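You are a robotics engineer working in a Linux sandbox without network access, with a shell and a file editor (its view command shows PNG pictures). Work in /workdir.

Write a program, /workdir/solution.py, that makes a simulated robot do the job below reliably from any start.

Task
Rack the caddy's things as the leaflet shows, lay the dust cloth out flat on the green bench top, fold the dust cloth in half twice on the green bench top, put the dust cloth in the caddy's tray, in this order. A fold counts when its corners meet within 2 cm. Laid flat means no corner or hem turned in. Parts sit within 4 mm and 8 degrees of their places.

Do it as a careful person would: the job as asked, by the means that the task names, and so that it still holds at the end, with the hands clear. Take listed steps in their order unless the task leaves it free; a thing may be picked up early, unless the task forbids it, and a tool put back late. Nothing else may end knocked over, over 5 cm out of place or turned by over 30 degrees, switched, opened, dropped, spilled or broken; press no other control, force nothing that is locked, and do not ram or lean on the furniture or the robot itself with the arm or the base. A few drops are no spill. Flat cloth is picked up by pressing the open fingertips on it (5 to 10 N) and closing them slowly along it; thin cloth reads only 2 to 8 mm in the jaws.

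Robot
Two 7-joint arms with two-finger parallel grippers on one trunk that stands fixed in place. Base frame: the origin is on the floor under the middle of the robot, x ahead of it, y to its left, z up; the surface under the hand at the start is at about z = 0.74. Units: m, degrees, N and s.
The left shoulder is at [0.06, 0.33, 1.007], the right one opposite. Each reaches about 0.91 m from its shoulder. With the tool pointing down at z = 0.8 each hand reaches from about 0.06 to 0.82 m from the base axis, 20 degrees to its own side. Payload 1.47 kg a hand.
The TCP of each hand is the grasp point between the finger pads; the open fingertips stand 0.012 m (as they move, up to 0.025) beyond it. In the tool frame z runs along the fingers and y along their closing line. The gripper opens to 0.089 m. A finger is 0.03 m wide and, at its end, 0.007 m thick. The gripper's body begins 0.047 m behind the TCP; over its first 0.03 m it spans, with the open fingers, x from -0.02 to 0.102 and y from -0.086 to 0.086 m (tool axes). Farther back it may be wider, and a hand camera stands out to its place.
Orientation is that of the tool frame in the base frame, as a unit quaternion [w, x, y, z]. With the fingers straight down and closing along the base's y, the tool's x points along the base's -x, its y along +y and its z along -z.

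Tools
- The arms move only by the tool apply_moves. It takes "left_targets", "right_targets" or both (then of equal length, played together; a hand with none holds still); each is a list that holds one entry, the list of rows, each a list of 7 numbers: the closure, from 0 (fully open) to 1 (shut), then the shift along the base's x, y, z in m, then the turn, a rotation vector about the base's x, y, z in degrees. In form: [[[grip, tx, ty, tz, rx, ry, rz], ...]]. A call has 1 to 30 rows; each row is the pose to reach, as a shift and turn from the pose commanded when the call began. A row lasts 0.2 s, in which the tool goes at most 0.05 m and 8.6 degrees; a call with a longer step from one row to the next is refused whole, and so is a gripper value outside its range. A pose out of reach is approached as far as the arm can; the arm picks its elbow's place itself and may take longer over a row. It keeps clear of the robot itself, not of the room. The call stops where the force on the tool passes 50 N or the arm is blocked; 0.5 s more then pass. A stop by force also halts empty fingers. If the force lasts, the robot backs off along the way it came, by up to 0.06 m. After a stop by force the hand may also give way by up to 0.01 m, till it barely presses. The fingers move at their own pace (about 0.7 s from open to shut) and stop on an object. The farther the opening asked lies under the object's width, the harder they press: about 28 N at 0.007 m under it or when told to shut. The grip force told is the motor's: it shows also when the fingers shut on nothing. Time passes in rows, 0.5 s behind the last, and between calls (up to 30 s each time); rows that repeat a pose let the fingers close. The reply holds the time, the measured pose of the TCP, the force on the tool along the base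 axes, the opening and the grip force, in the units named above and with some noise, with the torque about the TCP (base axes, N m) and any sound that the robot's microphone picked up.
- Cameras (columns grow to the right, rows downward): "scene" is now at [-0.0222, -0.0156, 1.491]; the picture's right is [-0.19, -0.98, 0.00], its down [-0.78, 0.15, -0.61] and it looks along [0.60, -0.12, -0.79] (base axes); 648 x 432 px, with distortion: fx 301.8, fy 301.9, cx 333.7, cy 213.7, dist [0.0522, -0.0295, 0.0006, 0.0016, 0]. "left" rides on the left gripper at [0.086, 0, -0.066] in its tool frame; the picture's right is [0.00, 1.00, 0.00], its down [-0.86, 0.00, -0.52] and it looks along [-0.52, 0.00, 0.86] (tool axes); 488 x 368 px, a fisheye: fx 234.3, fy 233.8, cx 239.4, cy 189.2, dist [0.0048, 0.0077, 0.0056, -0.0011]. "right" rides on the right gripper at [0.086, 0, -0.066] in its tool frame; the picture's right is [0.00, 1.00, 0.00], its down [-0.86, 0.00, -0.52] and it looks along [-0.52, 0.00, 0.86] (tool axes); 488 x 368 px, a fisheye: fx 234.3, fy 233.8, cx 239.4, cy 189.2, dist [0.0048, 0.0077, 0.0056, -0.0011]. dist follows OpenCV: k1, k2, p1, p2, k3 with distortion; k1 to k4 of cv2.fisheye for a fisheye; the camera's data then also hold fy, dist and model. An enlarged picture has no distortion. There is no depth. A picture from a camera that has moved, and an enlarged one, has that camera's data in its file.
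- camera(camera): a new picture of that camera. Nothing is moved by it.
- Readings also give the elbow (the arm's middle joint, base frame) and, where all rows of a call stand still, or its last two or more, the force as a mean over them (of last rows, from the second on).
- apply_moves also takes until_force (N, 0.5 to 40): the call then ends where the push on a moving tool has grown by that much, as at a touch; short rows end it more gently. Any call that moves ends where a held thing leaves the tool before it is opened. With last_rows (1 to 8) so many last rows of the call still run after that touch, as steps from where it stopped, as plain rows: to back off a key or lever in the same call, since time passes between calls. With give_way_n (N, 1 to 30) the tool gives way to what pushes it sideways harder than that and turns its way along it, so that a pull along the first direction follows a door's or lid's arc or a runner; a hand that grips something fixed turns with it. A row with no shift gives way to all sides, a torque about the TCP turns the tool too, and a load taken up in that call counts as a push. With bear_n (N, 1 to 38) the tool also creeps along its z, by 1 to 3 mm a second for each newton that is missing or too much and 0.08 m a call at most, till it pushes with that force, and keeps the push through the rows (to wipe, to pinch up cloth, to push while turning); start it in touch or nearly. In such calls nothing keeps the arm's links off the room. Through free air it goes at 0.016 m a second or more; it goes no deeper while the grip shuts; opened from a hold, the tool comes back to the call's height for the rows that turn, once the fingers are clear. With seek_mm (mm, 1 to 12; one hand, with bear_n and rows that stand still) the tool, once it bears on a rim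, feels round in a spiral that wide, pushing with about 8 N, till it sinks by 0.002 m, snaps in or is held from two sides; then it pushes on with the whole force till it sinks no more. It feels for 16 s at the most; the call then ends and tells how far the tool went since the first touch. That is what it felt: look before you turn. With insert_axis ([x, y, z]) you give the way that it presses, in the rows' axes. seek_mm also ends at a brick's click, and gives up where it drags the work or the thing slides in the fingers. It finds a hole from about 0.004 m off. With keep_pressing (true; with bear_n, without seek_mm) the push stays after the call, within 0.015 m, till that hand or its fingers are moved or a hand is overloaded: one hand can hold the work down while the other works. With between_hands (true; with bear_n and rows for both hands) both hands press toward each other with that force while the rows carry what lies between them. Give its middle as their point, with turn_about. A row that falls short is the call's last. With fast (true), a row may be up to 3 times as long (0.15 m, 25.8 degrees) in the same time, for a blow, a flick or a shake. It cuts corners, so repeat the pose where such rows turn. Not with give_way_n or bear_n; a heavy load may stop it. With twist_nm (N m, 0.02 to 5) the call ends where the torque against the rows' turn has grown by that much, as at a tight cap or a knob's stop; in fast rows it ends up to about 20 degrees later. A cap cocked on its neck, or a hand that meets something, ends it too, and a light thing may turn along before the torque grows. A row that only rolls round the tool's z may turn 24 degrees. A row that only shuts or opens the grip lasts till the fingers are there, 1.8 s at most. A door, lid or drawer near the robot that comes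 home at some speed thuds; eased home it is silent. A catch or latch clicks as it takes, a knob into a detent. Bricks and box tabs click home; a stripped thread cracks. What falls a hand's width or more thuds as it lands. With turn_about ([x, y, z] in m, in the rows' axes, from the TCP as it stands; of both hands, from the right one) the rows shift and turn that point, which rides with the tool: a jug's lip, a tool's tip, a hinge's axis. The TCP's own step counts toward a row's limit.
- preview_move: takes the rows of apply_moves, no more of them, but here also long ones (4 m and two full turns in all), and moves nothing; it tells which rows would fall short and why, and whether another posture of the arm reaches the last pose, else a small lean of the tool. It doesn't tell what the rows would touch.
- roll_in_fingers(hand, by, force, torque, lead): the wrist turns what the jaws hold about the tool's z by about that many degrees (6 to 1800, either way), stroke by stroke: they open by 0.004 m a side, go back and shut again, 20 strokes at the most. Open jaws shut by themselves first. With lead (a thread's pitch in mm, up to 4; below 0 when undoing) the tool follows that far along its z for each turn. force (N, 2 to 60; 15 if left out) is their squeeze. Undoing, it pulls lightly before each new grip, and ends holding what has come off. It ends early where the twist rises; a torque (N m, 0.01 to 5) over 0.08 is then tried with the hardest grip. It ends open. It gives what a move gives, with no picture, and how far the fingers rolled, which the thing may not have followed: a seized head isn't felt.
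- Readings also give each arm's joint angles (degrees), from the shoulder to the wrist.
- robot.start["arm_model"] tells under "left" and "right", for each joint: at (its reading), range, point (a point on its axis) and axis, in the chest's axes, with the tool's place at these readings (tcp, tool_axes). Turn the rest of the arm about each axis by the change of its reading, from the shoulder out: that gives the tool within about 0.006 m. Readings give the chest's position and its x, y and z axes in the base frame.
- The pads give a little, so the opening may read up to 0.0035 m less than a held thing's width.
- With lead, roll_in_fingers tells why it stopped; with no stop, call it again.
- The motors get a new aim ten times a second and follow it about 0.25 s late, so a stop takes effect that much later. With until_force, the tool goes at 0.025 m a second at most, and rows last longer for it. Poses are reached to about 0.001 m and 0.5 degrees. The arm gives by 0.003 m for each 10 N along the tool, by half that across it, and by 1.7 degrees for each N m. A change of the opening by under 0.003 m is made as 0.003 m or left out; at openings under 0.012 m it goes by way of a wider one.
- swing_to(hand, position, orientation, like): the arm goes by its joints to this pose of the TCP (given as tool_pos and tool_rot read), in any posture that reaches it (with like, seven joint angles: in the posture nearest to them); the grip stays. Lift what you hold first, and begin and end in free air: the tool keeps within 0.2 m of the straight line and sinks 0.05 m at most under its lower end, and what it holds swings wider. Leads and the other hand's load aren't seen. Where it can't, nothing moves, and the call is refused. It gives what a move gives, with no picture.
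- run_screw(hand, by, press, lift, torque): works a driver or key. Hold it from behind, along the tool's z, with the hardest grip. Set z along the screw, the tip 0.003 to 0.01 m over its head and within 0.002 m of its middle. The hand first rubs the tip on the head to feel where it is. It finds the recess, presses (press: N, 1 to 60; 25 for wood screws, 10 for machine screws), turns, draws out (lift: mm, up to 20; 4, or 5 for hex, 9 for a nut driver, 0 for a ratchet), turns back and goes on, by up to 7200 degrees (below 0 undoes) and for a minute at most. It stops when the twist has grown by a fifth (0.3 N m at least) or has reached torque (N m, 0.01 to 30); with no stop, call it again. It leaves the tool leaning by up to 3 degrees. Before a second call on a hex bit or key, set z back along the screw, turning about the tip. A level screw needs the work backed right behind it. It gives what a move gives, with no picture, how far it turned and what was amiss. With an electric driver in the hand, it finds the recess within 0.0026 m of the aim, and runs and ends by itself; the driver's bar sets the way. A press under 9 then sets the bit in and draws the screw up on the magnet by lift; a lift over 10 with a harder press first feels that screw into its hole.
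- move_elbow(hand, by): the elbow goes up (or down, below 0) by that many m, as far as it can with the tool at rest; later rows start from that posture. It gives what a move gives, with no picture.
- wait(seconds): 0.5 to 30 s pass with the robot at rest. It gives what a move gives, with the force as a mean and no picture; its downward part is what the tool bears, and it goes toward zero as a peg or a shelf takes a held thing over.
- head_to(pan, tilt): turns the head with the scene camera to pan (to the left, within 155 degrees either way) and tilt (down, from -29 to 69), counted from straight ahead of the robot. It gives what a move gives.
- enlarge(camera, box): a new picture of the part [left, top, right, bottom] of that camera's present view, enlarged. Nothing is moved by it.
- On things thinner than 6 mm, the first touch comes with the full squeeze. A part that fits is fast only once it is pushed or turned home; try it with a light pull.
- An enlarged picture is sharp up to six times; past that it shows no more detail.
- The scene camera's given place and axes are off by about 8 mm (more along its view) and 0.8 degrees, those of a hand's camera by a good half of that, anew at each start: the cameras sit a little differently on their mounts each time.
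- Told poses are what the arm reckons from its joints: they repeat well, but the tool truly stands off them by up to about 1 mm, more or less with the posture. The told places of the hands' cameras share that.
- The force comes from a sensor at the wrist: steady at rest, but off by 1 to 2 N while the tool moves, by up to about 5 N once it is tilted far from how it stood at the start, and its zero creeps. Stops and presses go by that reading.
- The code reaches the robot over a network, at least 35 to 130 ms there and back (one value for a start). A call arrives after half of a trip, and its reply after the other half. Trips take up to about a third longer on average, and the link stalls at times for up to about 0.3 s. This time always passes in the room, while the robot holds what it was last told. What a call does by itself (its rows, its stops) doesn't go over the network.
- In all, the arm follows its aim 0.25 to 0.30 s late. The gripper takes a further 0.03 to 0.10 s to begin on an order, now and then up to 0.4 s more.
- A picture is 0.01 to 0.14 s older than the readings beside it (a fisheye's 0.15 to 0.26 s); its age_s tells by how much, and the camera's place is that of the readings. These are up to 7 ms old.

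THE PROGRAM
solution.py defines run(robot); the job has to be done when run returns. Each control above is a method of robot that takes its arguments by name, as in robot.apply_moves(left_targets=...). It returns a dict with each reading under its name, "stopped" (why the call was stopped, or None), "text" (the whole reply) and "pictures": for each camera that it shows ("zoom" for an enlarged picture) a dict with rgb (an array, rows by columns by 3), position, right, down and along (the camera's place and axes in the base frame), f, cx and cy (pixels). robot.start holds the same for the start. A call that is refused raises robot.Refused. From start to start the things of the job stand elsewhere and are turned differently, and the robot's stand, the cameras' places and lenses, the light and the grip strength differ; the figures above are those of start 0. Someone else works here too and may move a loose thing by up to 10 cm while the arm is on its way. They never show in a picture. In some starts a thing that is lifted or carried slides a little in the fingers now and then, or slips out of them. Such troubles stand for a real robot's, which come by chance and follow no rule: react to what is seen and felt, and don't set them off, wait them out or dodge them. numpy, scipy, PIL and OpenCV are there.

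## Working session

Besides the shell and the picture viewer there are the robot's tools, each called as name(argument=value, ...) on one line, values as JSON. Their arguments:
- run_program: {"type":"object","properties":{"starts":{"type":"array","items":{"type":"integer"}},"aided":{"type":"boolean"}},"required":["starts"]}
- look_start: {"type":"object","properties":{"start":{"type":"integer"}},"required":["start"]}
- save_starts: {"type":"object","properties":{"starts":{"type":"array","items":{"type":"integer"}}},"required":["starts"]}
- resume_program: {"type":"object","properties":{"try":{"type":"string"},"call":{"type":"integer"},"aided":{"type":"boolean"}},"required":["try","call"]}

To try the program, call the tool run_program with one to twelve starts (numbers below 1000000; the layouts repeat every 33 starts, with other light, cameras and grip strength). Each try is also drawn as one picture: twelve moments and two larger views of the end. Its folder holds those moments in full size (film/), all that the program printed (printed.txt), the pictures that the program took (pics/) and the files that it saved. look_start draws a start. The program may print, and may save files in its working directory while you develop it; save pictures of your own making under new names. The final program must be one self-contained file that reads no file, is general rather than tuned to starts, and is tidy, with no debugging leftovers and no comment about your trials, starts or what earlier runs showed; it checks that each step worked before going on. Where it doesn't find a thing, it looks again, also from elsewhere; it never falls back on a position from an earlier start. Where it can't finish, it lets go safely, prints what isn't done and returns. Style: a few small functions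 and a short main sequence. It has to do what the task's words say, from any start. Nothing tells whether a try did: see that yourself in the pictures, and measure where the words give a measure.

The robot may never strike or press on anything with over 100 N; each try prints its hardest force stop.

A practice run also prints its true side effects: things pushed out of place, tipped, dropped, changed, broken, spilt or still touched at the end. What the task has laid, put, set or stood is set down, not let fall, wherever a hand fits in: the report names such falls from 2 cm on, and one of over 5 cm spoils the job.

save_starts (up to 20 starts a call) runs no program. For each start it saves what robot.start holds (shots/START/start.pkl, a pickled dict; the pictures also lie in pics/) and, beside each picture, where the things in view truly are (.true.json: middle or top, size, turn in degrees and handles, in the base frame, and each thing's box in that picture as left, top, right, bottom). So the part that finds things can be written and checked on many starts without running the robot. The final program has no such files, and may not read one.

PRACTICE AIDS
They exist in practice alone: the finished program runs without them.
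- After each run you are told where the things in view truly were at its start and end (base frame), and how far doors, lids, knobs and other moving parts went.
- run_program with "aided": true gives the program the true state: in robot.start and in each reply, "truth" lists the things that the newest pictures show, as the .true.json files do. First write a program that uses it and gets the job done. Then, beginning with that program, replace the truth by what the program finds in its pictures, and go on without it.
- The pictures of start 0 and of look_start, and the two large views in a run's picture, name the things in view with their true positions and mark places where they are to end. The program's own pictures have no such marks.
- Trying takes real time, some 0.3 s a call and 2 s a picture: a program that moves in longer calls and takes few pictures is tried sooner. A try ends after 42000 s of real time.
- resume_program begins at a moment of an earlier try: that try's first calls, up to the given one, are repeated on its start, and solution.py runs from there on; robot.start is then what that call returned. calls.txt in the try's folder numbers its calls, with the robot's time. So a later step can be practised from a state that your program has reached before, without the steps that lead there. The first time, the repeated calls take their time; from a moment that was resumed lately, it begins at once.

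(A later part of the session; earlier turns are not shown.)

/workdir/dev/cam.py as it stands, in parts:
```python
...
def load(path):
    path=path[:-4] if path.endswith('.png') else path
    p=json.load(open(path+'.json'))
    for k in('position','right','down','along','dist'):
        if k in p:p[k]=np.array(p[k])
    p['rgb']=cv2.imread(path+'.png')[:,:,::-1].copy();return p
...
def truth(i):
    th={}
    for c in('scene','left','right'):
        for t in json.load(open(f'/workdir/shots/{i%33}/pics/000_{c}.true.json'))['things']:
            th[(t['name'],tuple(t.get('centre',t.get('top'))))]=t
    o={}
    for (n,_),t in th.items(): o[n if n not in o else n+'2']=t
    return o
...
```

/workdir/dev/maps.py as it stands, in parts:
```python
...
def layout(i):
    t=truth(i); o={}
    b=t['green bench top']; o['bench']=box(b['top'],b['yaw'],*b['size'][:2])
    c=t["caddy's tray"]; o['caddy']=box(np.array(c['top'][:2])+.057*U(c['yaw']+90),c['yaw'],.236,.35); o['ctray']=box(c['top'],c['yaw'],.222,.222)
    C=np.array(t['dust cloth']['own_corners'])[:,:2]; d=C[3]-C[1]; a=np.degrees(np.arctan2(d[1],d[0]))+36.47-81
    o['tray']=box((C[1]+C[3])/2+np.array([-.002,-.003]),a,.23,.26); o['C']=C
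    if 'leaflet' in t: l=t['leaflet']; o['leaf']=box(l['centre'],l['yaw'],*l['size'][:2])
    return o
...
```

```bash
cd /workdir; cat dev/src/d_rack.py; cat dev/m_rack.py; cat dev/plans.py dev/multi.py dev/brief.py
```

```text
# ------------------------------------------------- sliding the caddy, racking

GRIP_DEPTH = 0.015  # of the fingertips under a thing's top
HOVER_Z = 0.89
HEADROOM = 0.018  # under a carried thing, which may slide down in the fingers
NUDGES = 0.0015 * np.array([(0, 0), (1, 0), (-1, 0), (0, 1), (0, -1), (1, 1), (-1, 1), (-1, -1), (1, -1), (2, 0), (-2, 0)])


def gaps(pose, obstacles, load=None):
    """How far each part of the upright hand, and its load, is beside and over each column."""
    jaw = pose.width / 2
    parts = [(0, 0.015, 0.015, jaw + 0.012), (0.02, 0.015, 0.015, jaw + 0.02),  # height over the tips, back, front, side
             (0.04, 0.02, 0.02, jaw + 0.035), (0.071, 0.02, 0.102, 0.086), (0.1, 0.04, 0.11, 0.086)]
    if load:
        parts.append((GRIP_DEPTH - load.height, load.radius, load.radius, load.width / 2))
    rise, back, front, side = np.array(parts).T[..., None]
    x, y = turned(obstacles[:, :2] - pose.xy, -pose.yaw).T
    return np.hypot(x - x.clip(-back, front), y - y.clip(-side, side)) - obstacles[:, 2], pose.z + rise - obstacles[:, 3]


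def clearance(pose, obstacles):
    return np.maximum(*gaps(pose, obstacles)).min()


def clearest(pose, turns, obstacles, like):
    """The pose, turned so that the hand has room and then so that its yaw is near like."""
    poses = [pose.but(yaw=wrap(pose.yaw + turn, bearing("right", pose.xy))) for turn in turns]
    return max((p for p in poses if abs(p.yaw - bearing("right", p.xy)) < 168),
               key=lambda p: min(clearance(p, obstacles), 0.012) - 1e-5 * abs(p.yaw - like))


def wall_hold(survey, shift):
    """A free hold on the tray's wall from which a pull by shift turns the caddy least."""
    def cost(pose):
        arm = pose.xy - placed(CADDY_MIDDLE, survey.frame)
        room = min(clearance(pose, survey.obstacles()[len(CADDY_COLUMNS):]), 0.008)
        out_of_reach = sum(not reaches("right", pose.moved(part * shift, 0.06)) for part in (0, 0.3, 1))
        return abs(arm @ unit(heading(shift) + 90)) - 20 * room + out_of_reach

    walls = [w for w in edges_at(CADDY_WALLS, survey.frame)[(CADDY_WALLS[:, 1] < 0.09) & (abs(CADDY_WALLS[:, :2]).min(axis=1) < 0.09)]]
    return min((Pose(*w[:2], 0.762, heading(w[3:]) + turn, width=0.022) for w in walls for turn in (-90, 90)), key=cost)


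def slide_caddy(rig, survey, goal):
    """Slides the caddy, unturned, till its origin is at the goal; gives the survey made there."""
    for _ in range(4):
        shift = goal - survey.frame[:2]
        if distance(shift, 0) < 0.012:
            return survey
        hold = wall_hold(survey, shift)
        rig.move({"right": [in_reach("right", hold.but(z=HOVER_Z + 0.02))]}, rest=1)
        frame = fit_caddy(rig.view("right"), survey.frame)
        if frame is not None and distance(frame[:2], survey.frame[:2]) < 0.004:
            rig.move({"right": [hold.moved(up=0.06), hold.moved(up=0.022)]})
            if not rig.move({"right": hold}, until_force=5):
                rig.grip("right", 0)
                rig.log(f'wall {turned(hold.xy - frame[:2], -frame[2])} shift {shift} lever {(hold.xy - placed(CADDY_MIDDLE, frame)) @ unit(heading(shift) + 90):.3f}')
                if rig.holds("right", 0.008):
                    rig.move({"right": hold.but(width=0).moved(shift)}, step=0.012)
                    rig.log('slid')
            rig.let_go("right", hold.width, HOVER_Z + 0.02)
        survey = survey_caddy(rig, survey.frame + np.r_[rig.pose("right").xy - hold.xy, 0])
    raise Failed("the caddy could not be slid to its place")


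def racking_spot(survey, bench_edge):
    """The nearest spot, nearer or to the right, where the upright hand reaches all over the caddy."""
    places = placed([thing.place for thing in THINGS], survey.frame)
    spots = np.vstack([places, *(spot[:2] for spot in survey.loose.values())])

    def cost(shift):
        too_far = distance(spots + shift, SHOULDER["right"][:2]).max() - 0.685
        overhang = bench_edge - shift[0] - min(placed(CADDY_MIDDLE, survey.frame)[0] - 0.08, places[:, 0].min() + 0.02)
        return distance(shift, 0) + 10 * max(too_far, 0) + 20 * max(overhang, 0)

    return survey.frame[:2] + min(-grid((0.15, 0.15), 0.15, 0.005).reshape(-1, 2), key=cost)


def take(rig, thing, survey):
    """Picks the thing up; tells whether that worked."""
    spot, top = survey.loose[thing], TRAY_Z + thing.height
    hold = Pose(*spot[:2], top - GRIP_DEPTH, spot[2], width=thing.width + 0.014)
    hold = clearest(hold, range(0, 360, 5 if thing.round else 180), survey.obstacles(spot[:2]), rig.pose("right").yaw)
    note('take', thing.name, 'room', clearance(hold, survey.obstacles(spot[:2])), 'yaw', wrap(hold.yaw - survey.frame[2]))
    rig.move({"right": in_reach("right", hold.moved(-CAMERA_OFFSET * unit(hold.yaw)).but(z=HOVER_Z))}, rest=1)
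    seen = find_top(rig.view("right"), thing, top, spot[:2], 0.01)
    if seen is None or distance(seen[:2], spot[:2]) > 0.008:
        note('NOT WHERE SEEN', SCORES[-1])
        return False
    rig.check(thing, seen)
    hold = hold.but(x=seen[0], y=seen[1], yaw=hold.yaw if thing.round else wrap(seen[2], hold.yaw, 180))
    rig.move({"right": [hold.but(z=HOVER_Z), hold.but(z=top + 0.012)]})
    if not rig.move({"right": hold}, until_force=5):
        rig.grip("right", thing.width - thing.squeeze)
        rig.log('gripped')
        if rig.holds("right", thing.width):
            return True
    rig.let_go("right", hold.width, HOVER_Z)
    return False


def carry(rig, thing, end, obstacles):
    """Carries the held thing to over this pose, on the way that lets it stay lowest."""
    start = rig.pose("right").moved(up=0.015)

    def way(via):
        poses = [Pose(*p).but(z=start.z) for p in (*np.linspace(start, via, 9), *np.linspace(via, end, 9)[1:])]
        lifts = [np.max(HEADROOM - over, where=beside < 0.006, initial=0) for beside, over in (gaps(p, obstacles, thing) for p in poses)]
        lifts = np.maximum.accumulate([0, *lifts[1:], end.z - start.z])
        return [p.moved(up=lift) for k, p in enumerate(poses) for lift in lifts[k:k + 2]]

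    def cost(poses):
        return distance(np.diff(poses, axis=0)[:, :2], 0) @ (np.array(poses)[1:, 2] - start.z + 0.03) ** 3

    vias = [start.but(x=x, y=y, yaw=yaw) for x, y in grid((start.xy + end.xy) / 2, 0.09, 0.0125).reshape(-1, 2)
            for yaw in np.linspace(start.yaw, end.yaw, 3) if reaches("right", Pose(x, y, end.z, yaw))]
    poses = min(map(way, vias), key=cost)
    rig.move({"right": [p for p, q in zip(poses, [None, *poses]) if p != q]}, step=0.025, rest=1)


def insert(rig, thing, seat):
    """Lowers the held thing into its place, feeling round for the hole or pin; tells whether it went in."""
    entry = seat.moved(up=thing.entry - thing.seat)
    rim = entry.z + 0.003
    for nudge in turned(NUDGES, seat.yaw):
        if not rig.holds("right", thing.width):
            note('LOST')
            return False
        now = rig.pose("right")
        rig.move({"right": [now.moved(up=0.004), entry.moved(nudge).but(z=min(now.z + 0.004, entry.z + HEADROOM))]})
        if not rig.move({"right": entry.moved(nudge, -0.006)}, step=0.002, until_force=3):
            rig.move({"right": seat.moved(nudge, -0.002)}, until_force=6)
        rig.log(f'insert {nudge} {(rig.pose("right").z - seat.z) * 1000:.1f}')
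        if rig.pose("right").z < min(rim - 0.0085, seat.z + 0.02):
            return True
        rim = rig.pose("right").z
        if rim > entry.z + 0.005:  # it has slid in the fingers
            break
    return False


def put(rig, thing, survey):
    """Sets the held thing down in its place or, failing that, back where it stood."""
    origin, place = rig.pose("right"), placed(thing.place, survey.frame)
    seat = Pose(*place, thing.seat + thing.height - GRIP_DEPTH, survey.frame[2], width=thing.width + 0.01)
    seat = clearest(seat, range(0, 360, 5 if thing.round else 180), survey.obstacles(place), origin.yaw)
    note('put', thing.name, 'room', clearance(seat, survey.obstacles(place)), 'yaw', wrap(seat.yaw - survey.frame[2]))
    seat = seat.but(width=origin.width)
    carry(rig, thing, seat.moved(up=thing.entry - thing.seat + HEADROOM), survey.obstacles(origin.xy))
    rig.log('carried')
    frame = fit_caddy(rig.view("right"), survey.frame)
    shift = np.zeros(2) if frame is None else placed(thing.place, frame) - place
    note('held None (x)', shift * 1000)
    rig.check(thing, np.r_[rig.pose("right").xy, 0])
    if not insert(rig, thing, seat.moved(0.7 * shift)) and rig.holds("right", thing.width):
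        note('PUT BACK')
        carry(rig, thing, origin.moved(up=HEADROOM), survey.obstacles(origin.xy))
        rig.move({"right": origin.moved(up=-0.012)}, step=0.002, until_force=3)
    rig.let_go("right", thing.width + 0.01, HOVER_Z)


def rack_things(rig, survey):
    """Racks the things in the leaflet's order; gives the last survey."""
    for _ in range(2 * len(THINGS)):
        thing = next((thing for thing in THINGS if thing not in survey.racked), None)
        if thing is None:
            return survey
        if thing not in survey.loose:
            raise Failed(f"the {thing.name} was not found")
        if take(rig, thing, survey):
            put(rig, thing, survey)
        survey = survey_caddy(rig, survey.frame)
    raise Failed("not all things could be racked")
def run(robot):
    rig=begin(robot)
    try:
        rig.park('left'); rig.call('head_to',pan=0,tilt=50)
        x0=rig.true('green bench top')[0]['top'][0]-0.32; yc=min(np.mean(rig.true('dust cloth')[0]['own_corners'],0)[1]-0.345,0.0)
        survey=survey_caddy(rig,calibrate(rig,find_caddy(rig))); home=survey.frame[:2]
        survey=slide_caddy(rig,survey,racking_spot(survey,x0)); rig.log('MOVED')
        survey=rack_things(rig,survey); rig.log('RACKED')
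        for t in _items(rig): note('END',t['name'],(turned(t['centre'][:2]-survey.frame[:2],-survey.frame[2])*1000).round(1),t['foot_top_z'],t['tilt'])
        need=placed(CADDY_CORNERS,survey.frame)[:,1].max()-(yc-0.215)
        survey=slide_caddy(rig,survey,survey.frame[:2]-[0,max(need,0)]); rig.log('ASIDE')
        survey=slide_caddy(rig,survey,home); rig.log('BACK')
        rig.park('right')
    except Failed as e: print('FAILED',e); rig.log('fail'); rig.view('scene'); rig.view('right')
"""plans.py RUN starts(comma) idx(comma) ncols scale: plan views of look_down pictures"""
from rl import *
import sys
from cam import tile
ims=[]; run=sys.argv[1]
for s in sys.argv[2].split(','):
    d=f'/workdir/runs/{run}_start{s}'; log=open(d+'/log.txt').read()
    mount=np.array(re.search(r'mount \[(.*?)\]',log)[1].split(),float)/1000
    g=V(sorted(glob.glob(d+'/pics/*_right.png'))[1]).gain
    Z=[(z,json.load(open(z[:-4]+'.json'))) for z in sorted(glob.glob(d+'/pics/*_zoom.png'))]
    Z=[(z,j) for z,j in Z if j['position'][2]<1.3]
    for i in map(int,sys.argv[3].split(',')):
        if i>=len(Z): ims.append(np.zeros_like(ims[-1])); continue
        z,j=Z[i]; v=V(z,g,mount); c=np.array(j['position'][:2])+np.array(j['along'][:2])/-j['along'][2]*(j['position'][2]-.74)*.6
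        try: c=Outline(v,c,.745).centre
        except Exception: pass
        r=float(sys.argv[6]) if len(sys.argv)>6 else .22
        P=grid(c,r,.001/float(sys.argv[5])); im=v.plan(P,.745).clip(0,255).astype(np.uint8)[...,::-1].transpose(1,0,2)[::-1,::-1].copy()
        cv2.putText(im,f"{s}:{z.split('/')[-1][:3]}",(3,14),0,0.45,(0,255,255),1); ims.append(im)
cv2.imwrite('/tmp/a.png',tile(ims,int(sys.argv[4])))
"""multi.py RUN starts idx kind ncols scale"""
import sys,glob
from cam import *
ims=[]
for s in sys.argv[2].split(','):
    fs=[f for f in sorted(glob.glob(f'/workdir/runs/{sys.argv[1]}_start{s}/pics/*.png')) if sys.argv[4] in f.split('/')[-1] and not f.split('/')[-1].startswith('000')]
    for i in map(int,sys.argv[3].split(',')):
        try: f=fs[i]
        except IndexError: ims.append(np.zeros_like(ims[-1])); continue
        im=cv2.imread(f); k=float(sys.argv[6])*640/im.shape[1]
        im=cv2.resize(im,None,fx=k,fy=k,interpolation=cv2.INTER_AREA); cv2.putText(im,s+':'+f.split('/')[-1][:-4],(3,14),0,0.45,(0,255,255),1); ims.append(im)
cv2.imwrite('/tmp/a.png',tile(ims,int(sys.argv[5])))
"""brief.py RUN [starts]: compact cloth log"""
import sys,glob,re,numpy as np
run=sys.argv[1]; sel=sys.argv[2].split(',') if len(sys.argv)>2 and sys.argv[2] else None; skip=sys.argv[3] if len(sys.argv)>3 else ''
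for d in sorted(glob.glob(f'/workdir/runs/{run}_start*'),key=lambda d:(open(d+'/log.txt').readline(),d)):
    s=d.split('start')[1]
    if sel and s not in sel: continue
    L=open(d+'/log.txt').read().split('\n'); print('=====',s,L[0][:30]); out=''
    for l in L[1:]:
        if re.match(r'(survey|  cerr|pinched|joints|mount|caddy|heap|  heap|SHORT .* pinch|drawn|arch|wall|slid|crease|hem|  truth'+('|'+skip if skip else '')+')',l) or not l: continue
        l=re.sub(r' [lr]:\[.*','',l); l=re.sub(r'\s+',' ',l).replace(', ',',').replace('[ ','[').replace('. ',' ').replace('.]',']'); l=re.sub(r'(?<!\d)0\.(\d)',r'.\1',l)
        l=re.sub(r'seen t (\S+) c \S+ \S+ size',r'seen',l).replace(' true ',' ').replace('],[','|').replace('[[','').replace(']]','').replace('spread','spr'); l=re.sub(r',[0-4](?=\||\s)','',l) if '|' in l and 'top' in l else l
        out+=(' ' if l.startswith(' ') and not re.match(r' (peek|hem)',l) or len(l)<16 else '\n')+l.strip()[:200]
    print(out.strip())
```

```bash
cd /workdir; dev/py brief.py 020 172,185,21,43 'SHORT'; ls runs | grep ^020; ls runs/020_start172/pics; dev/py multi.py 020 172 0,1,2,3,4,5,6,7,8,9,10,11 zoom 4 0.6
```

```text
===== 21 VARIANT 0 INSET 0.05
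zone .45 -.05 .451
taut .143 t=61.5
seen [256 330] yaw -.2 area .734 dent 84 257,121|-15,103,-73|-18,-223,-70|258,-220 top .746 open .83 spr 440
seen [334 331] yaw .0 area .963 dent 14 345,121|4,108|7,-227|348,-217 top .746 open 1.0 spr 485 FLAT
seen [158 339] yaw -7.2 area .463 dent 182 17,140|8,131|-32,-202,-8|-29,-195,-9 top .758 open .53 spr 345
FOLD1 -.008,-.207|.023,.136|.127,-.232|.17,.109
hem 17,140|8,131|-30,-200,30|-23,-193,23 top .77 open .53 spr 343
peek 20,139|10,131|2,-33,157|6,-34,148 top .897 open .29 spr 174
peek 19,139|9,129|9,128,44|15,127,37 top .784 open .24 spr 15
seen [175 154] yaw -1.7 area .232 dent 186 20,139|9,129|-18,130,-2|-10,132 top .768 open .27 spr 39 FOLD2
seen [169 154] yaw -4.1 area .224 dent 186 8,138|-3,128|-29,130,-6|-22,132 top .768 open .27 spr 38 PUSHED
hem 5,139|-4,129|-31,130,13|-24,137,12 top .767 open .27 spr 37
peek 6,132,17|89,119,196|92,128,223|100,136,220 top .966 open .13 spr 94
peek 170,0|96,-31|87,34,31|89,40,25 top .804 open .23 spr 90
seen [161 165] yaw 14.0 area .221 dent 179 170,0|99,-33|74,29|80,36 top .798 open .25 spr 100 CARRIED
===== 43 VARIANT 1 INSET 0.05
zone .398 -.05 .401
taut .144 t=63.6
seen [250 331] yaw .0 area .717 dent 90 255,113|-12,102,-77|-14,-223,-82|250,-228 top .745 open .8 spr 430
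seen [333 332] yaw .0 area .964 dent 11 347,121|4,110|7,-223|348,-217 top .745 open 1.0 spr 484 FLAT
seen [161 335] yaw -7.4 area .465 dent 179 11,139|5,131|-32,-200,-7|-27,-199,-9 top .758 open .52 spr 342
FOLD1 -.016,-.202|.014,.134|.123,-.232|.167,.109
hem 11,139|5,131|-29,-199,27|-24,-197,21 top .767 open .52 spr 340
peek 17,145|11,138|3,-36,154|9,-37,150 top .894 open .3 spr 182
peek 17,145|11,138|19,127,39|23,127,36 top .782 open .25 spr 19
seen [166 163] yaw -14.3 area .236 dent 177 14,147|8,139|29,153|31,146,6 top .775 open .27 spr 25 FOLD2
seen [102 160] yaw -5.7 area .148 dent 238 -7,138,-47|-19,132,-47|-31,148,-20|-34,141,-15 top .778 open .23 spr 27 PUSHED
hem -10,141,-42|-20,133,-41|-19,136,-21|-42,131,19 top .778 open .22 spr 34
peek 79,144|75,146|86,139,188|97,130,237 top .977 open .15 spr 27
peek 224,35|291,-38|84,37,5|88,30,47 top .822 open .21 spr 220
seen [166 136] yaw -.5 area .192 dent 204 224,36|291,-38|92,39|67,30,8 top .819 open .23 spr 234 CARRIED
===== 172 VARIANT 2 INSET 0.08
zone .349 -.018 .351
taut .140 t=61.8
seen [252 331] yaw .0 area .723 dent 88 256,139|-13,132,-75|-20,-195,-82|251,-201 top .746 open .81 spr 433
seen [335 331] yaw .0 area .966 dent 14 346,152|4,143|7,-195|349,-183 top .748 open 1.0 spr 485 FLAT
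peek 13,176|10,167|-32,-169,-7|-31,-163,-11 top .768 open .51 spr 348
FOLD1 -.033,-.166|.011,.172|.13,-.188|.175,.15
hem 12,176|10,167|-29,-168,28|-28,-161,26 top .768 open .51 spr 346
peek 11,173|9,164|14,2,159|13,1,154 top .899 open .29 spr 172
peek 11,173|9,164|25,165,40|26,163,40 top .78 open .26 spr 18
seen [167 164] yaw -3.4 area .239 dent 176 5,174|3,164|3,172|8,172,9 top .765 open .26 spr 10 FOLD2
seen [163 165] yaw -3.7 area .235 dent 177 -27,172,-9|-30,163,-7|-29,175,-7|-28,173 top .764 open .26 spr 12 PUSHED
hem -31,170,5|-33,160,9|-32,180|-32,174,13 top .774 open .26 spr 20
peek 61,142,204|72,137,214|63,155,209|80,164,219 top .979 open .1 spr 29
peek 77,64,16|80,56,24|85,80,19|85,72,26 top .79 open .25 spr 25
seen [165 172] yaw -6.3 area .247 dent 175 73,67|73,61|81,82|77,74,7 top .764 open .28 spr 22 CARRIED
===== 185 VARIANT 2 INSET 0.08
zone .348 -.05 .351
taut .142 t=70.1
seen [250 330] yaw .4 area .718 dent 90 253,113|-10,97,-80|-19,-228,-78|253,-227 top .745 open .81 spr 436
seen [334 331] yaw .0 area .965 dent 12 347,119|4,109|4,-225|346,-220 top .746 open 1.0 spr 486 FLAT
peek 11,141|8,131|-33,-200,-9|-27,-199,-8 top .767 open .5 spr 344
FOLD1 -.032,-.2|.009,.136|.132,-.22|.173,.116
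hem 11,141|8,131|-32,-198,30|-25,-196,22 top .77 open .5 spr 342
peek 9,135|7,125|11,-31,160|19,-33,153 top .9 open .29 spr 168
peek 14,136|11,126|17,121,41|24,127,37 top .781 open .25 spr 15
seen [173 154] yaw -1.8 area .238 dent 186 9,137|7,127|-14,116,5|-6,122,7 top .769 open .27 spr 31 FOLD2
seen [172 154] yaw 1.9 area .234 dent 186 -15,131|-17,120|-39,110|-31,116,6 top .767 open .27 spr 32 PUSHED
hem -14,131|-16,120|-38,110,5|-30,117,10 top .773 open .27 spr 32
peek 55,67,177|66,75,185|38,56,157|59,95,202 top .967 open .1 spr 44
peek 93,39|93,32,8|107,39|92,50,29 top .777 open .25 spr 19
seen [165 170] yaw -5.6 area .237 dent 175 93,40|93,34|107,39|93,55,14 top .774 open .27 spr 21 CARRIED
020_start104
020_start112
020_start127
020_start138
020_start172
020_start185
020_start21
020_start43
020_start52
020_start6
020_start68
020_start81
000_left.json
000_left.png
000_right.json
000_right.png
000_scene.json
000_scene.png
005_scene.json
005_scene.png
008_right.json
008_right.png
011_right.json
011_right.png
013_right.json
013_right.png
016_right.json
016_right.png
017_scene.json
017_scene.png
019_zoom.json
019_zoom.png
022_zoom.json
022_zoom.png
051_zoom.json
051_zoom.png
065_zoom.json
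065_zoom.png
081_scene.json
081_scene.png
082_zoom.json
082_zoom.png
088_left.json
088_left.png
090_zoom.json
090_zoom.png
093_zoom.json
093_zoom.png
105_zoom.json
105_zoom.png
114_zoom.json
114_zoom.png
120_right.json
120_right.png
123_zoom.json
123_zoom.png
126_zoom.json
126_zoom.png
135_zoom.json
135_zoom.png
```

View /tmp/a.png

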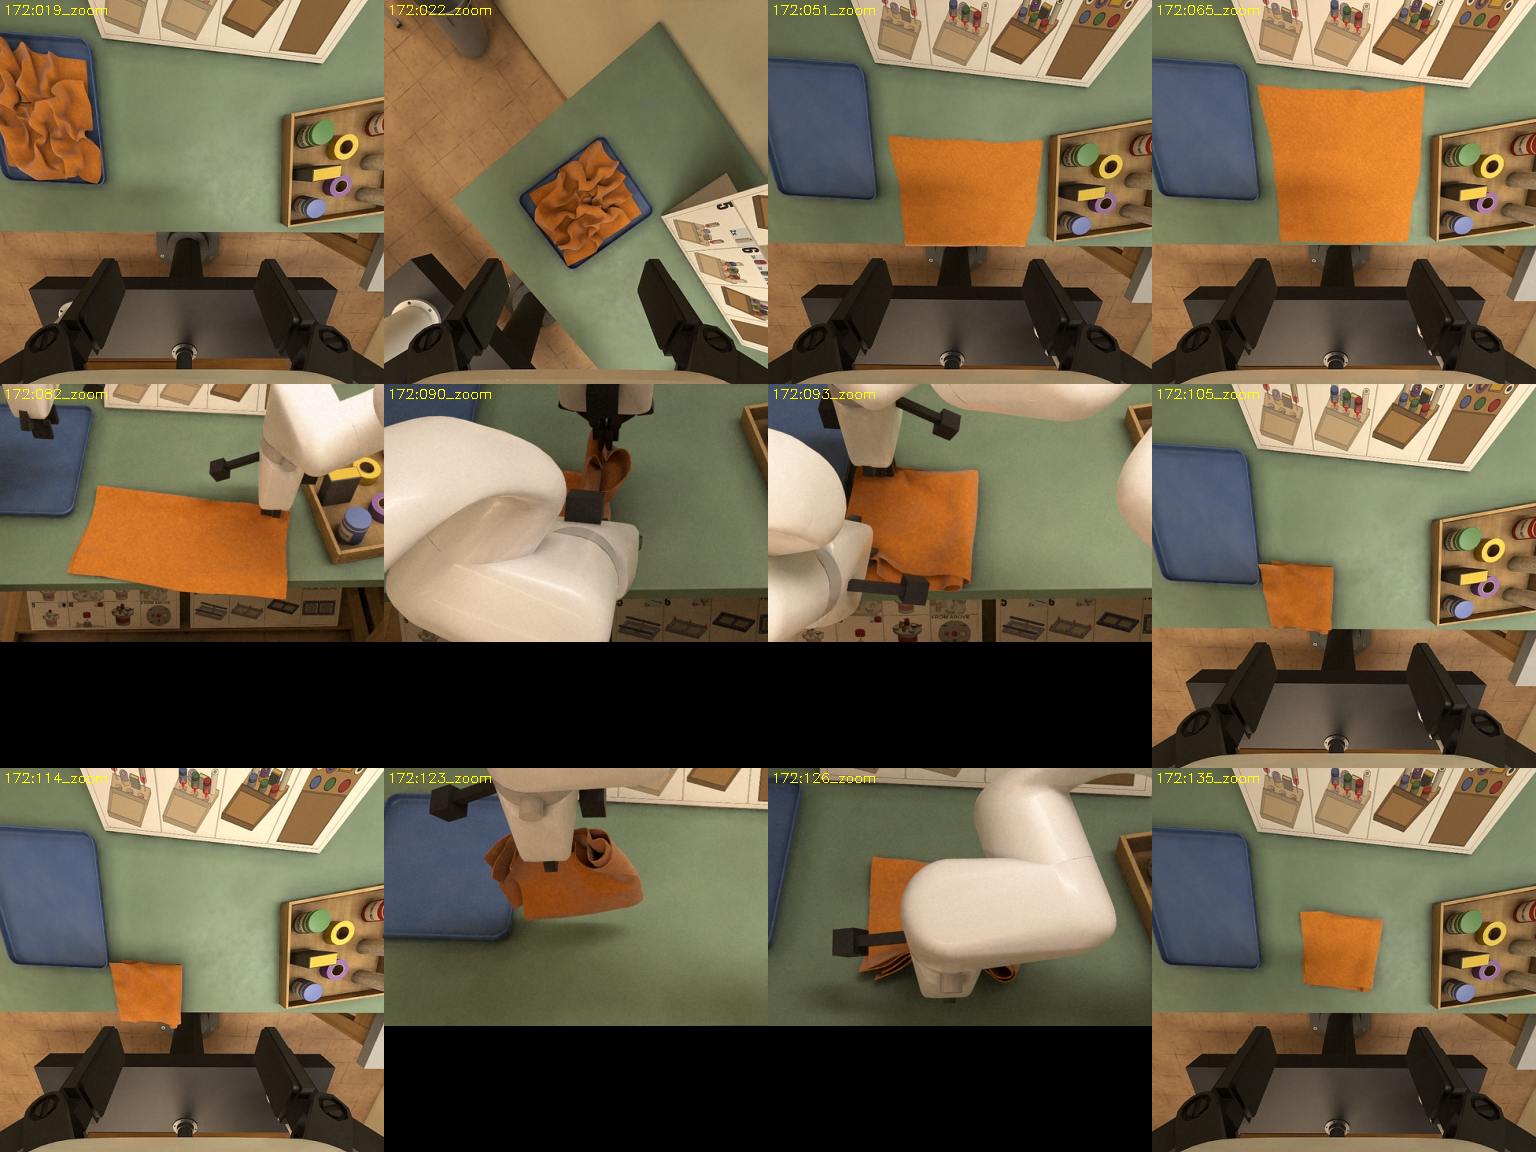

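```bash
cd /workdir; dev/py brief.py 020 52,127 'SHORT|peek'; dev/py multi.py 020 52,127 0,2,3,4,5,6 zoom 6 0.42
```

```text
===== 127 VARIANT 0 INSET 0.08
zone .404 -.0432 .401
taut .143 t=65.9
seen [263 331] yaw .6 area .755 dent 77 266,121|-13,112,-67|-15,-215,-65|262,-220 top .745 open .84 spr 438
seen [306 331] yaw .4 area .894 dent 34 346,121|9,115|14,-220|349,-189 top .771 open .94 spr 476
seen [309 334] yaw -.2 area .903 dent 32 349,128|10,117|18,-216|350,-181 top .771 open .96 spr 477
taut .149 t=152.5
seen [261 333] yaw .8 area .756 dent 79 264,125|-13,114,-68|-18,-215,-67|264,-213 top .746 open .84 spr 442
seen [316 335] yaw -.7 area .929 dent 27 352,125|10,115|13,-219|351,-193 top .759 open .98 spr 483
seen [318 333] yaw .0 area .927 dent 26 354,123|14,115|13,-219|351,-199 top .757 open .98 spr 483
FAILED the cloth would not lie flat fail t=235.7
===== 52 VARIANT 1 INSET 0.05
zone .454 -.05 .451
taut .145 t=70.3
seen [262 331] yaw .2 area .755 dent 78 266,118|-12,106,-67|-15,-219,-65|263,-223 top .746 open .84 spr 439
seen [334 334] yaw 1.6 area .962 dent 13 332,124|4,110|12,-224|352,-215 top .751 open 1.0 spr 476
seen [329 334] yaw .0 area .943 dent 16 334,119|24,120|16,-214|354,-214 top .754 open .99 spr 470 FLAT
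seen [162 334] yaw -7.2 area .477 dent 178 15,139|13,132,5|-27,-198,-1|-29,-197,-6 top .757 open .52 spr 340
FOLD1 -.019,-.199|.016,.137|.135,-.231|.177,.107
hem 15,139|13,131,5|-17,-198,26|-17,-196,24 top .766 open .52 spr 339
peek 20,142|18,135,6|19,-32,157|21,-34,158 top .898 open .29 spr 176
peek 21,143,5|19,136,6|29,131,39|30,135,39 top .779 open .25 spr 14
seen [166 167] yaw -14.7 area .243 dent 174 18,144|16,136|33,151|35,150,7 top .765 open .28 spr 24 FOLD2
seen [162 168] yaw -19.8 area .233 dent 178 -7,162|-10,155|10,168|9,165,5 top .771 open .27 spr 24 PUSHED
hem -6,160|-4,153,15|12,170|10,166,11 top .771 open .27 spr 23
peek 114,160,207|118,152,214|117,168,197|127,165,201 top .971 open .11 spr 16
peek 109,33,16|111,24,27|113,41,8|118,38,18 top .79 open .19 spr 17
seen [167 120] yaw -7.1 area .173 dent 220 70,19|70,15,6|86,38|87,35,7 top .791 open .2 spr 28 CARRIED
```

View /tmp/a.png

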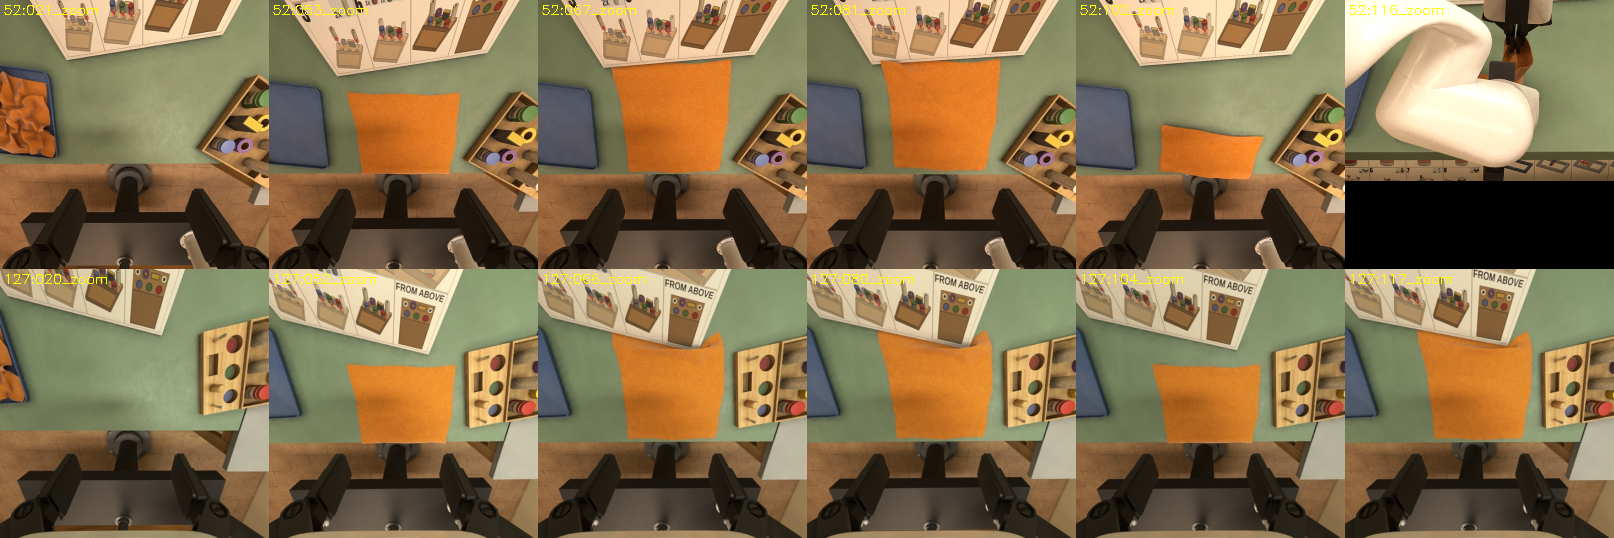

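```bash
cd /workdir; ls shots | tr '\n' ' '; echo; ls shots/0 shots/0/pics; python3 -c "
import json
j=json.load(open('shots/0/pics/000_scene.true.json'))
print(type(j)); 
for t in (j if isinstance(j,list) else j['things']): print(t['name'],{k:v for k,v in t.items() if k in('centre','top','size','yaw')})
"; cat dev/rl.py dev/load.py dev/maps.py; cat dev/cam.py | head -60; grep -h -i -A3 "side effect" runs/020_start52/printed.txt runs/020_start127/printed.txt; ls runs/020_start52
```

```text
0 1 10 11 12 13 14 15 16 17 18 19 2 20 21 22 23 24 25 26 27 28 29 3 30 31 32 4 5 6 7 8 9 
shots/0:
pics
start.pkl

shots/0/pics:
000_left.json
000_left.png
000_left.true.json
000_right.json
000_right.png
000_right.true.json
000_scene.json
000_scene.png
000_scene.true.json
<class 'dict'>
blue tester pot {'centre': [0.452, -0.427, 0.774], 'size': [0.042, 0.042, 0.056], 'yaw': -7.0}
green tester pot {'centre': [0.47, -0.282, 0.774], 'size': [0.042, 0.042, 0.056], 'yaw': -7.0}
red tester pot {'centre': [0.615, -0.3, 0.774], 'size': [0.042, 0.042, 0.056], 'yaw': -7.0}
roller sleeve {'centre': [0.606, -0.373, 0.796], 'size': [0.035, 0.035, 0.1], 'yaw': -97.0}
roller sleeve {'centre': [0.597, -0.445, 0.796], 'size': [0.035, 0.035, 0.1], 'yaw': -97.0}
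yellow edging tape {'centre': [0.539, -0.324, 0.758], 'size': [0.048, 0.048, 0.024], 'yaw': -97.0}
purple edging tape {'centre': [0.529, -0.403, 0.758], 'size': [0.048, 0.048, 0.024], 'yaw': -97.0}
sanding sponge {'centre': [0.461, -0.355, 0.783], 'size': [0.054, 0.024, 0.075], 'yaw': 173.0}
dust cloth {'centre': [0.606, 0.198, 0.757]}
green bench top {'top': [0.721, -0.12, 0.74], 'size': [1.05, 0.64], 'yaw': -90.0}
caddy's tray {'top': [0.534, -0.364, 0.746], 'size': [0.222, 0.222], 'yaw': -97.0}
cloth tray {'centre': [0.606, 0.196, 0.748], 'size': [0.23, 0.26, 0.016], 'yaw': -81.0}
paint caddy {'centre': [0.59, -0.371, 0.775], 'size': [0.236, 0.35, 0.071], 'yaw': -97.0}
leaflet {'centre': [0.898, -0.043, 0.873], 'size': [0.42, 0.193, 0.265], 'yaw': -92.0}
from load import *
import re,json
np.set_printoptions(suppress=True,precision=4,linewidth=200)
SCORES=[]; note=lambda *a:None
def runviews(d,cam='right'):
    log=open(d+'/log.txt').read(); m=re.search(r'mount \[(.*?)\]',log); mount=np.array(m[1].split(),float)/1000
    P=sorted(glob.glob(d+f'/pics/*_{cam}.png'))[1:]; g=V(P[0]).gain
    return [V(p,g,mount) for p in P],P,log
import sys,glob; sys.path.insert(0,'/workdir/dev')
import cam; from cam import truth,tile,save
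exec(''.join(open(f).read() for f in sorted(glob.glob('/workdir/dev/src/[a-y]_*.py'))))
def V(path,gain=None,mount=np.zeros(6)):
    v=View(cam.load(path),mount); v.gain=BENCH_COLOUR/bench_colour(v) if gain is None else gain; v.rgb*=v.gain; return v
import sys; sys.path.insert(0,'/workdir/dev')
from cam import *
def U(a): return np.array([np.cos(np.radians(a)),np.sin(np.radians(a))])
def box(c,a,w,h): return np.array([np.array(c[:2])+i*w/2*U(a)+j*h/2*U(a+90) for i,j in((1,1),(1,-1),(-1,-1),(-1,1))])
def layout(i):
    t=truth(i); o={}
    b=t['green bench top']; o['bench']=box(b['top'],b['yaw'],*b['size'][:2])
    c=t["caddy's tray"]; o['caddy']=box(np.array(c['top'][:2])+.057*U(c['yaw']+90),c['yaw'],.236,.35); o['ctray']=box(c['top'],c['yaw'],.222,.222)
    C=np.array(t['dust cloth']['own_corners'])[:,:2]; d=C[3]-C[1]; a=np.degrees(np.arctan2(d[1],d[0]))+36.47-81
    o['tray']=box((C[1]+C[3])/2+np.array([-.002,-.003]),a,.23,.26); o['C']=C
    if 'leaflet' in t: l=t['leaflet']; o['leaf']=box(l['centre'],l['yaw'],*l['size'][:2])
    return o
if __name__=='__main__':
    ims=[]
    for i in range(33):
        im=np.full((190,260,3),255,np.uint8); px=lambda P:np.int32(np.c_[130-P[:,1]*160,195-P[:,0]*160]); o=layout(i)
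        for k,col in(('bench',(150,200,150)),('caddy',(200,150,80)),('ctray',(150,100,50)),('tray',(60,80,200)),('leaf',(90,90,90))):
            if k in o: cv2.fillPoly(im,[px(o[k])],col)
        for s in(1,-1): cv2.circle(im,tuple(map(int,px(np.array([[.06,.33*s]]))[0])),int(.725*160),(255,0,0),1)
        cv2.putText(im,str(i),(3,15),0,.5,(0,0,0),1); ims.append(im)
    save('/tmp/a.png',tile(ims,6)); print(truth(0)['green bench top'],truth(0)['leaflet'])
import numpy as np, cv2, json, pickle, glob
def load(path):
    path=path[:-4] if path.endswith('.png') else path
    p=json.load(open(path+'.json'))
    for k in('position','right','down','along','dist'):
        if k in p:p[k]=np.array(p[k])
    p['rgb']=cv2.imread(path+'.png')[:,:,::-1].copy();return p
def project(p,X):
    d=np.asarray(X,float)-p['position'];z=d@p['along'];x=d@p['right']/z;y=d@p['down']/z
    m=p.get('model');k=p.get('dist')
    if m=='fisheye':
        r=np.hypot(x,y)+1e-12;t=np.arctan2(r*np.abs(z),z);t2=t*t;s=np.sign(z)*t*(1+t2*(k[0]+t2*(k[1]+t2*(k[2]+t2*k[3]))))/r;x=x*s;y=y*s
    elif m=='radial':
        r2=np.minimum(x*x+y*y,2.5);s=1+r2*(k[0]+r2*(k[1]+r2*k[4]));x,y=x*s+2*k[2]*x*y+k[3]*(r2+2*x*x),y*s+k[2]*(r2+2*y*y)+2*k[3]*x*y
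    return np.stack([p['cx']+p['f']*x,p['cy']+p.get('fy',p['f'])*y],-1)
def ortho(p,x0,x1,y0,y1,z,res):
    X,Y=np.meshgrid(np.arange(x1,x0,-res),np.arange(y1,y0,-res),indexing='ij')
    u=project(p,np.stack([X,Y,np.full_like(X,z)],-1)).astype(np.float32)
    return cv2.remap(p['rgb'],u[...,0],u[...,1],cv2.INTER_LINEAR)
def truth(i):
    th={}
    for c in('scene','left','right'):
        for t in json.load(open(f'/workdir/shots/{i%33}/pics/000_{c}.true.json'))['things']:
            th[(t['name'],tuple(t.get('centre',t.get('top'))))]=t
    o={}
    for (n,_),t in th.items(): o[n if n not in o else n+'2']=t
    return o
def tile(ims,n):
    h=max(i.shape[0] for i in ims);w=max(i.shape[1] for i in ims)
    o=np.zeros((-(-len(ims)//n)*h,n*w,3),np.uint8)
    for k,i in enumerate(ims):
        if i.ndim==2:i=np.dstack([i]*3)
        o[k//n*h:k//n*h+i.shape[0],k%n*w:k%n*w+i.shape[1]]=i
    return o
def save(n,rgb): cv2.imwrite(n,np.ascontiguousarray(rgb[:,:,::-1]))
calls.txt
film
film.png
log.txt
pics
printed.txt
solution.py
```

```bash
cd /workdir; cat > /tmp/l.py <<'E'
from maps import *
for i in range(33):
    o=layout(i); x0=o['bench'][:,0].min()
    L=o.get('leaf'); t=truth(i)
    if L is None: print(i,'none'); continue
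    N=L[np.argsort(L[:,0])[:2]]; N=N[np.argsort(N[:,1])]
    print(i,'x0 %.2f'%x0,'leaf near corners',((N-[x0,0])*1000).round().astype(int).tolist(),'tray ymin',int(o['tray'][:,1].min()*1000),'tray x',int(1000*(o['tray'][:,0].min()-x0)),'caddy ymax',int(o['caddy'][:,1].max()*1000),'cyaw',t["caddy's tray"]['yaw'],'bench y',int(o['bench'][:,1].min()*1000),int(o['caddy'][:,1].min()*1000))
E
cp /tmp/l.py dev/l.py; dev/py l.py; dev/py maps.py >/dev/null; cat runs/020_start52/printed.txt | tail -5
```

```text
0 x0 0.40 leaf near corners [[393, -250], [408, 170]] tray ymin 62 tray x 58 caddy ymax -232 cyaw -97.0 bench y -645 -509
1 none
2 none
3 none
4 none
5 none
6 x0 0.35 leaf near corners [[379, -220], [386, 200]] tray ymin 226 tray x 53 caddy ymax -254 cyaw -126.0 bench y -545 -650
7 none
8 none
9 none
10 x0 0.40 leaf near corners [[354, -247], [376, 173]] tray ymin 149 tray x 44 caddy ymax -323 cyaw -91.0 bench y -545 -566
11 none
12 none
13 none
14 x0 0.25 leaf near corners [[358, -123], [387, 296]] tray ymin 161 tray x 51 caddy ymax -290 cyaw 4.0 bench y -495 -655
15 none
16 none
17 none
18 none
19 none
20 x0 0.35 leaf near corners [[346, -65], [353, 355]] tray ymin 239 tray x 36 caddy ymax -261 cyaw 88.0 bench y -495 -510
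21 none
22 none
23 none
24 none
25 none
26 none
27 none
28 none
29 none
30 none
31 none
32 x0 0.35 leaf near corners [[358, -232], [402, 186]] tray ymin 68 tray x 40 caddy ymax -269 cyaw -164.0 bench y -645 -670
```

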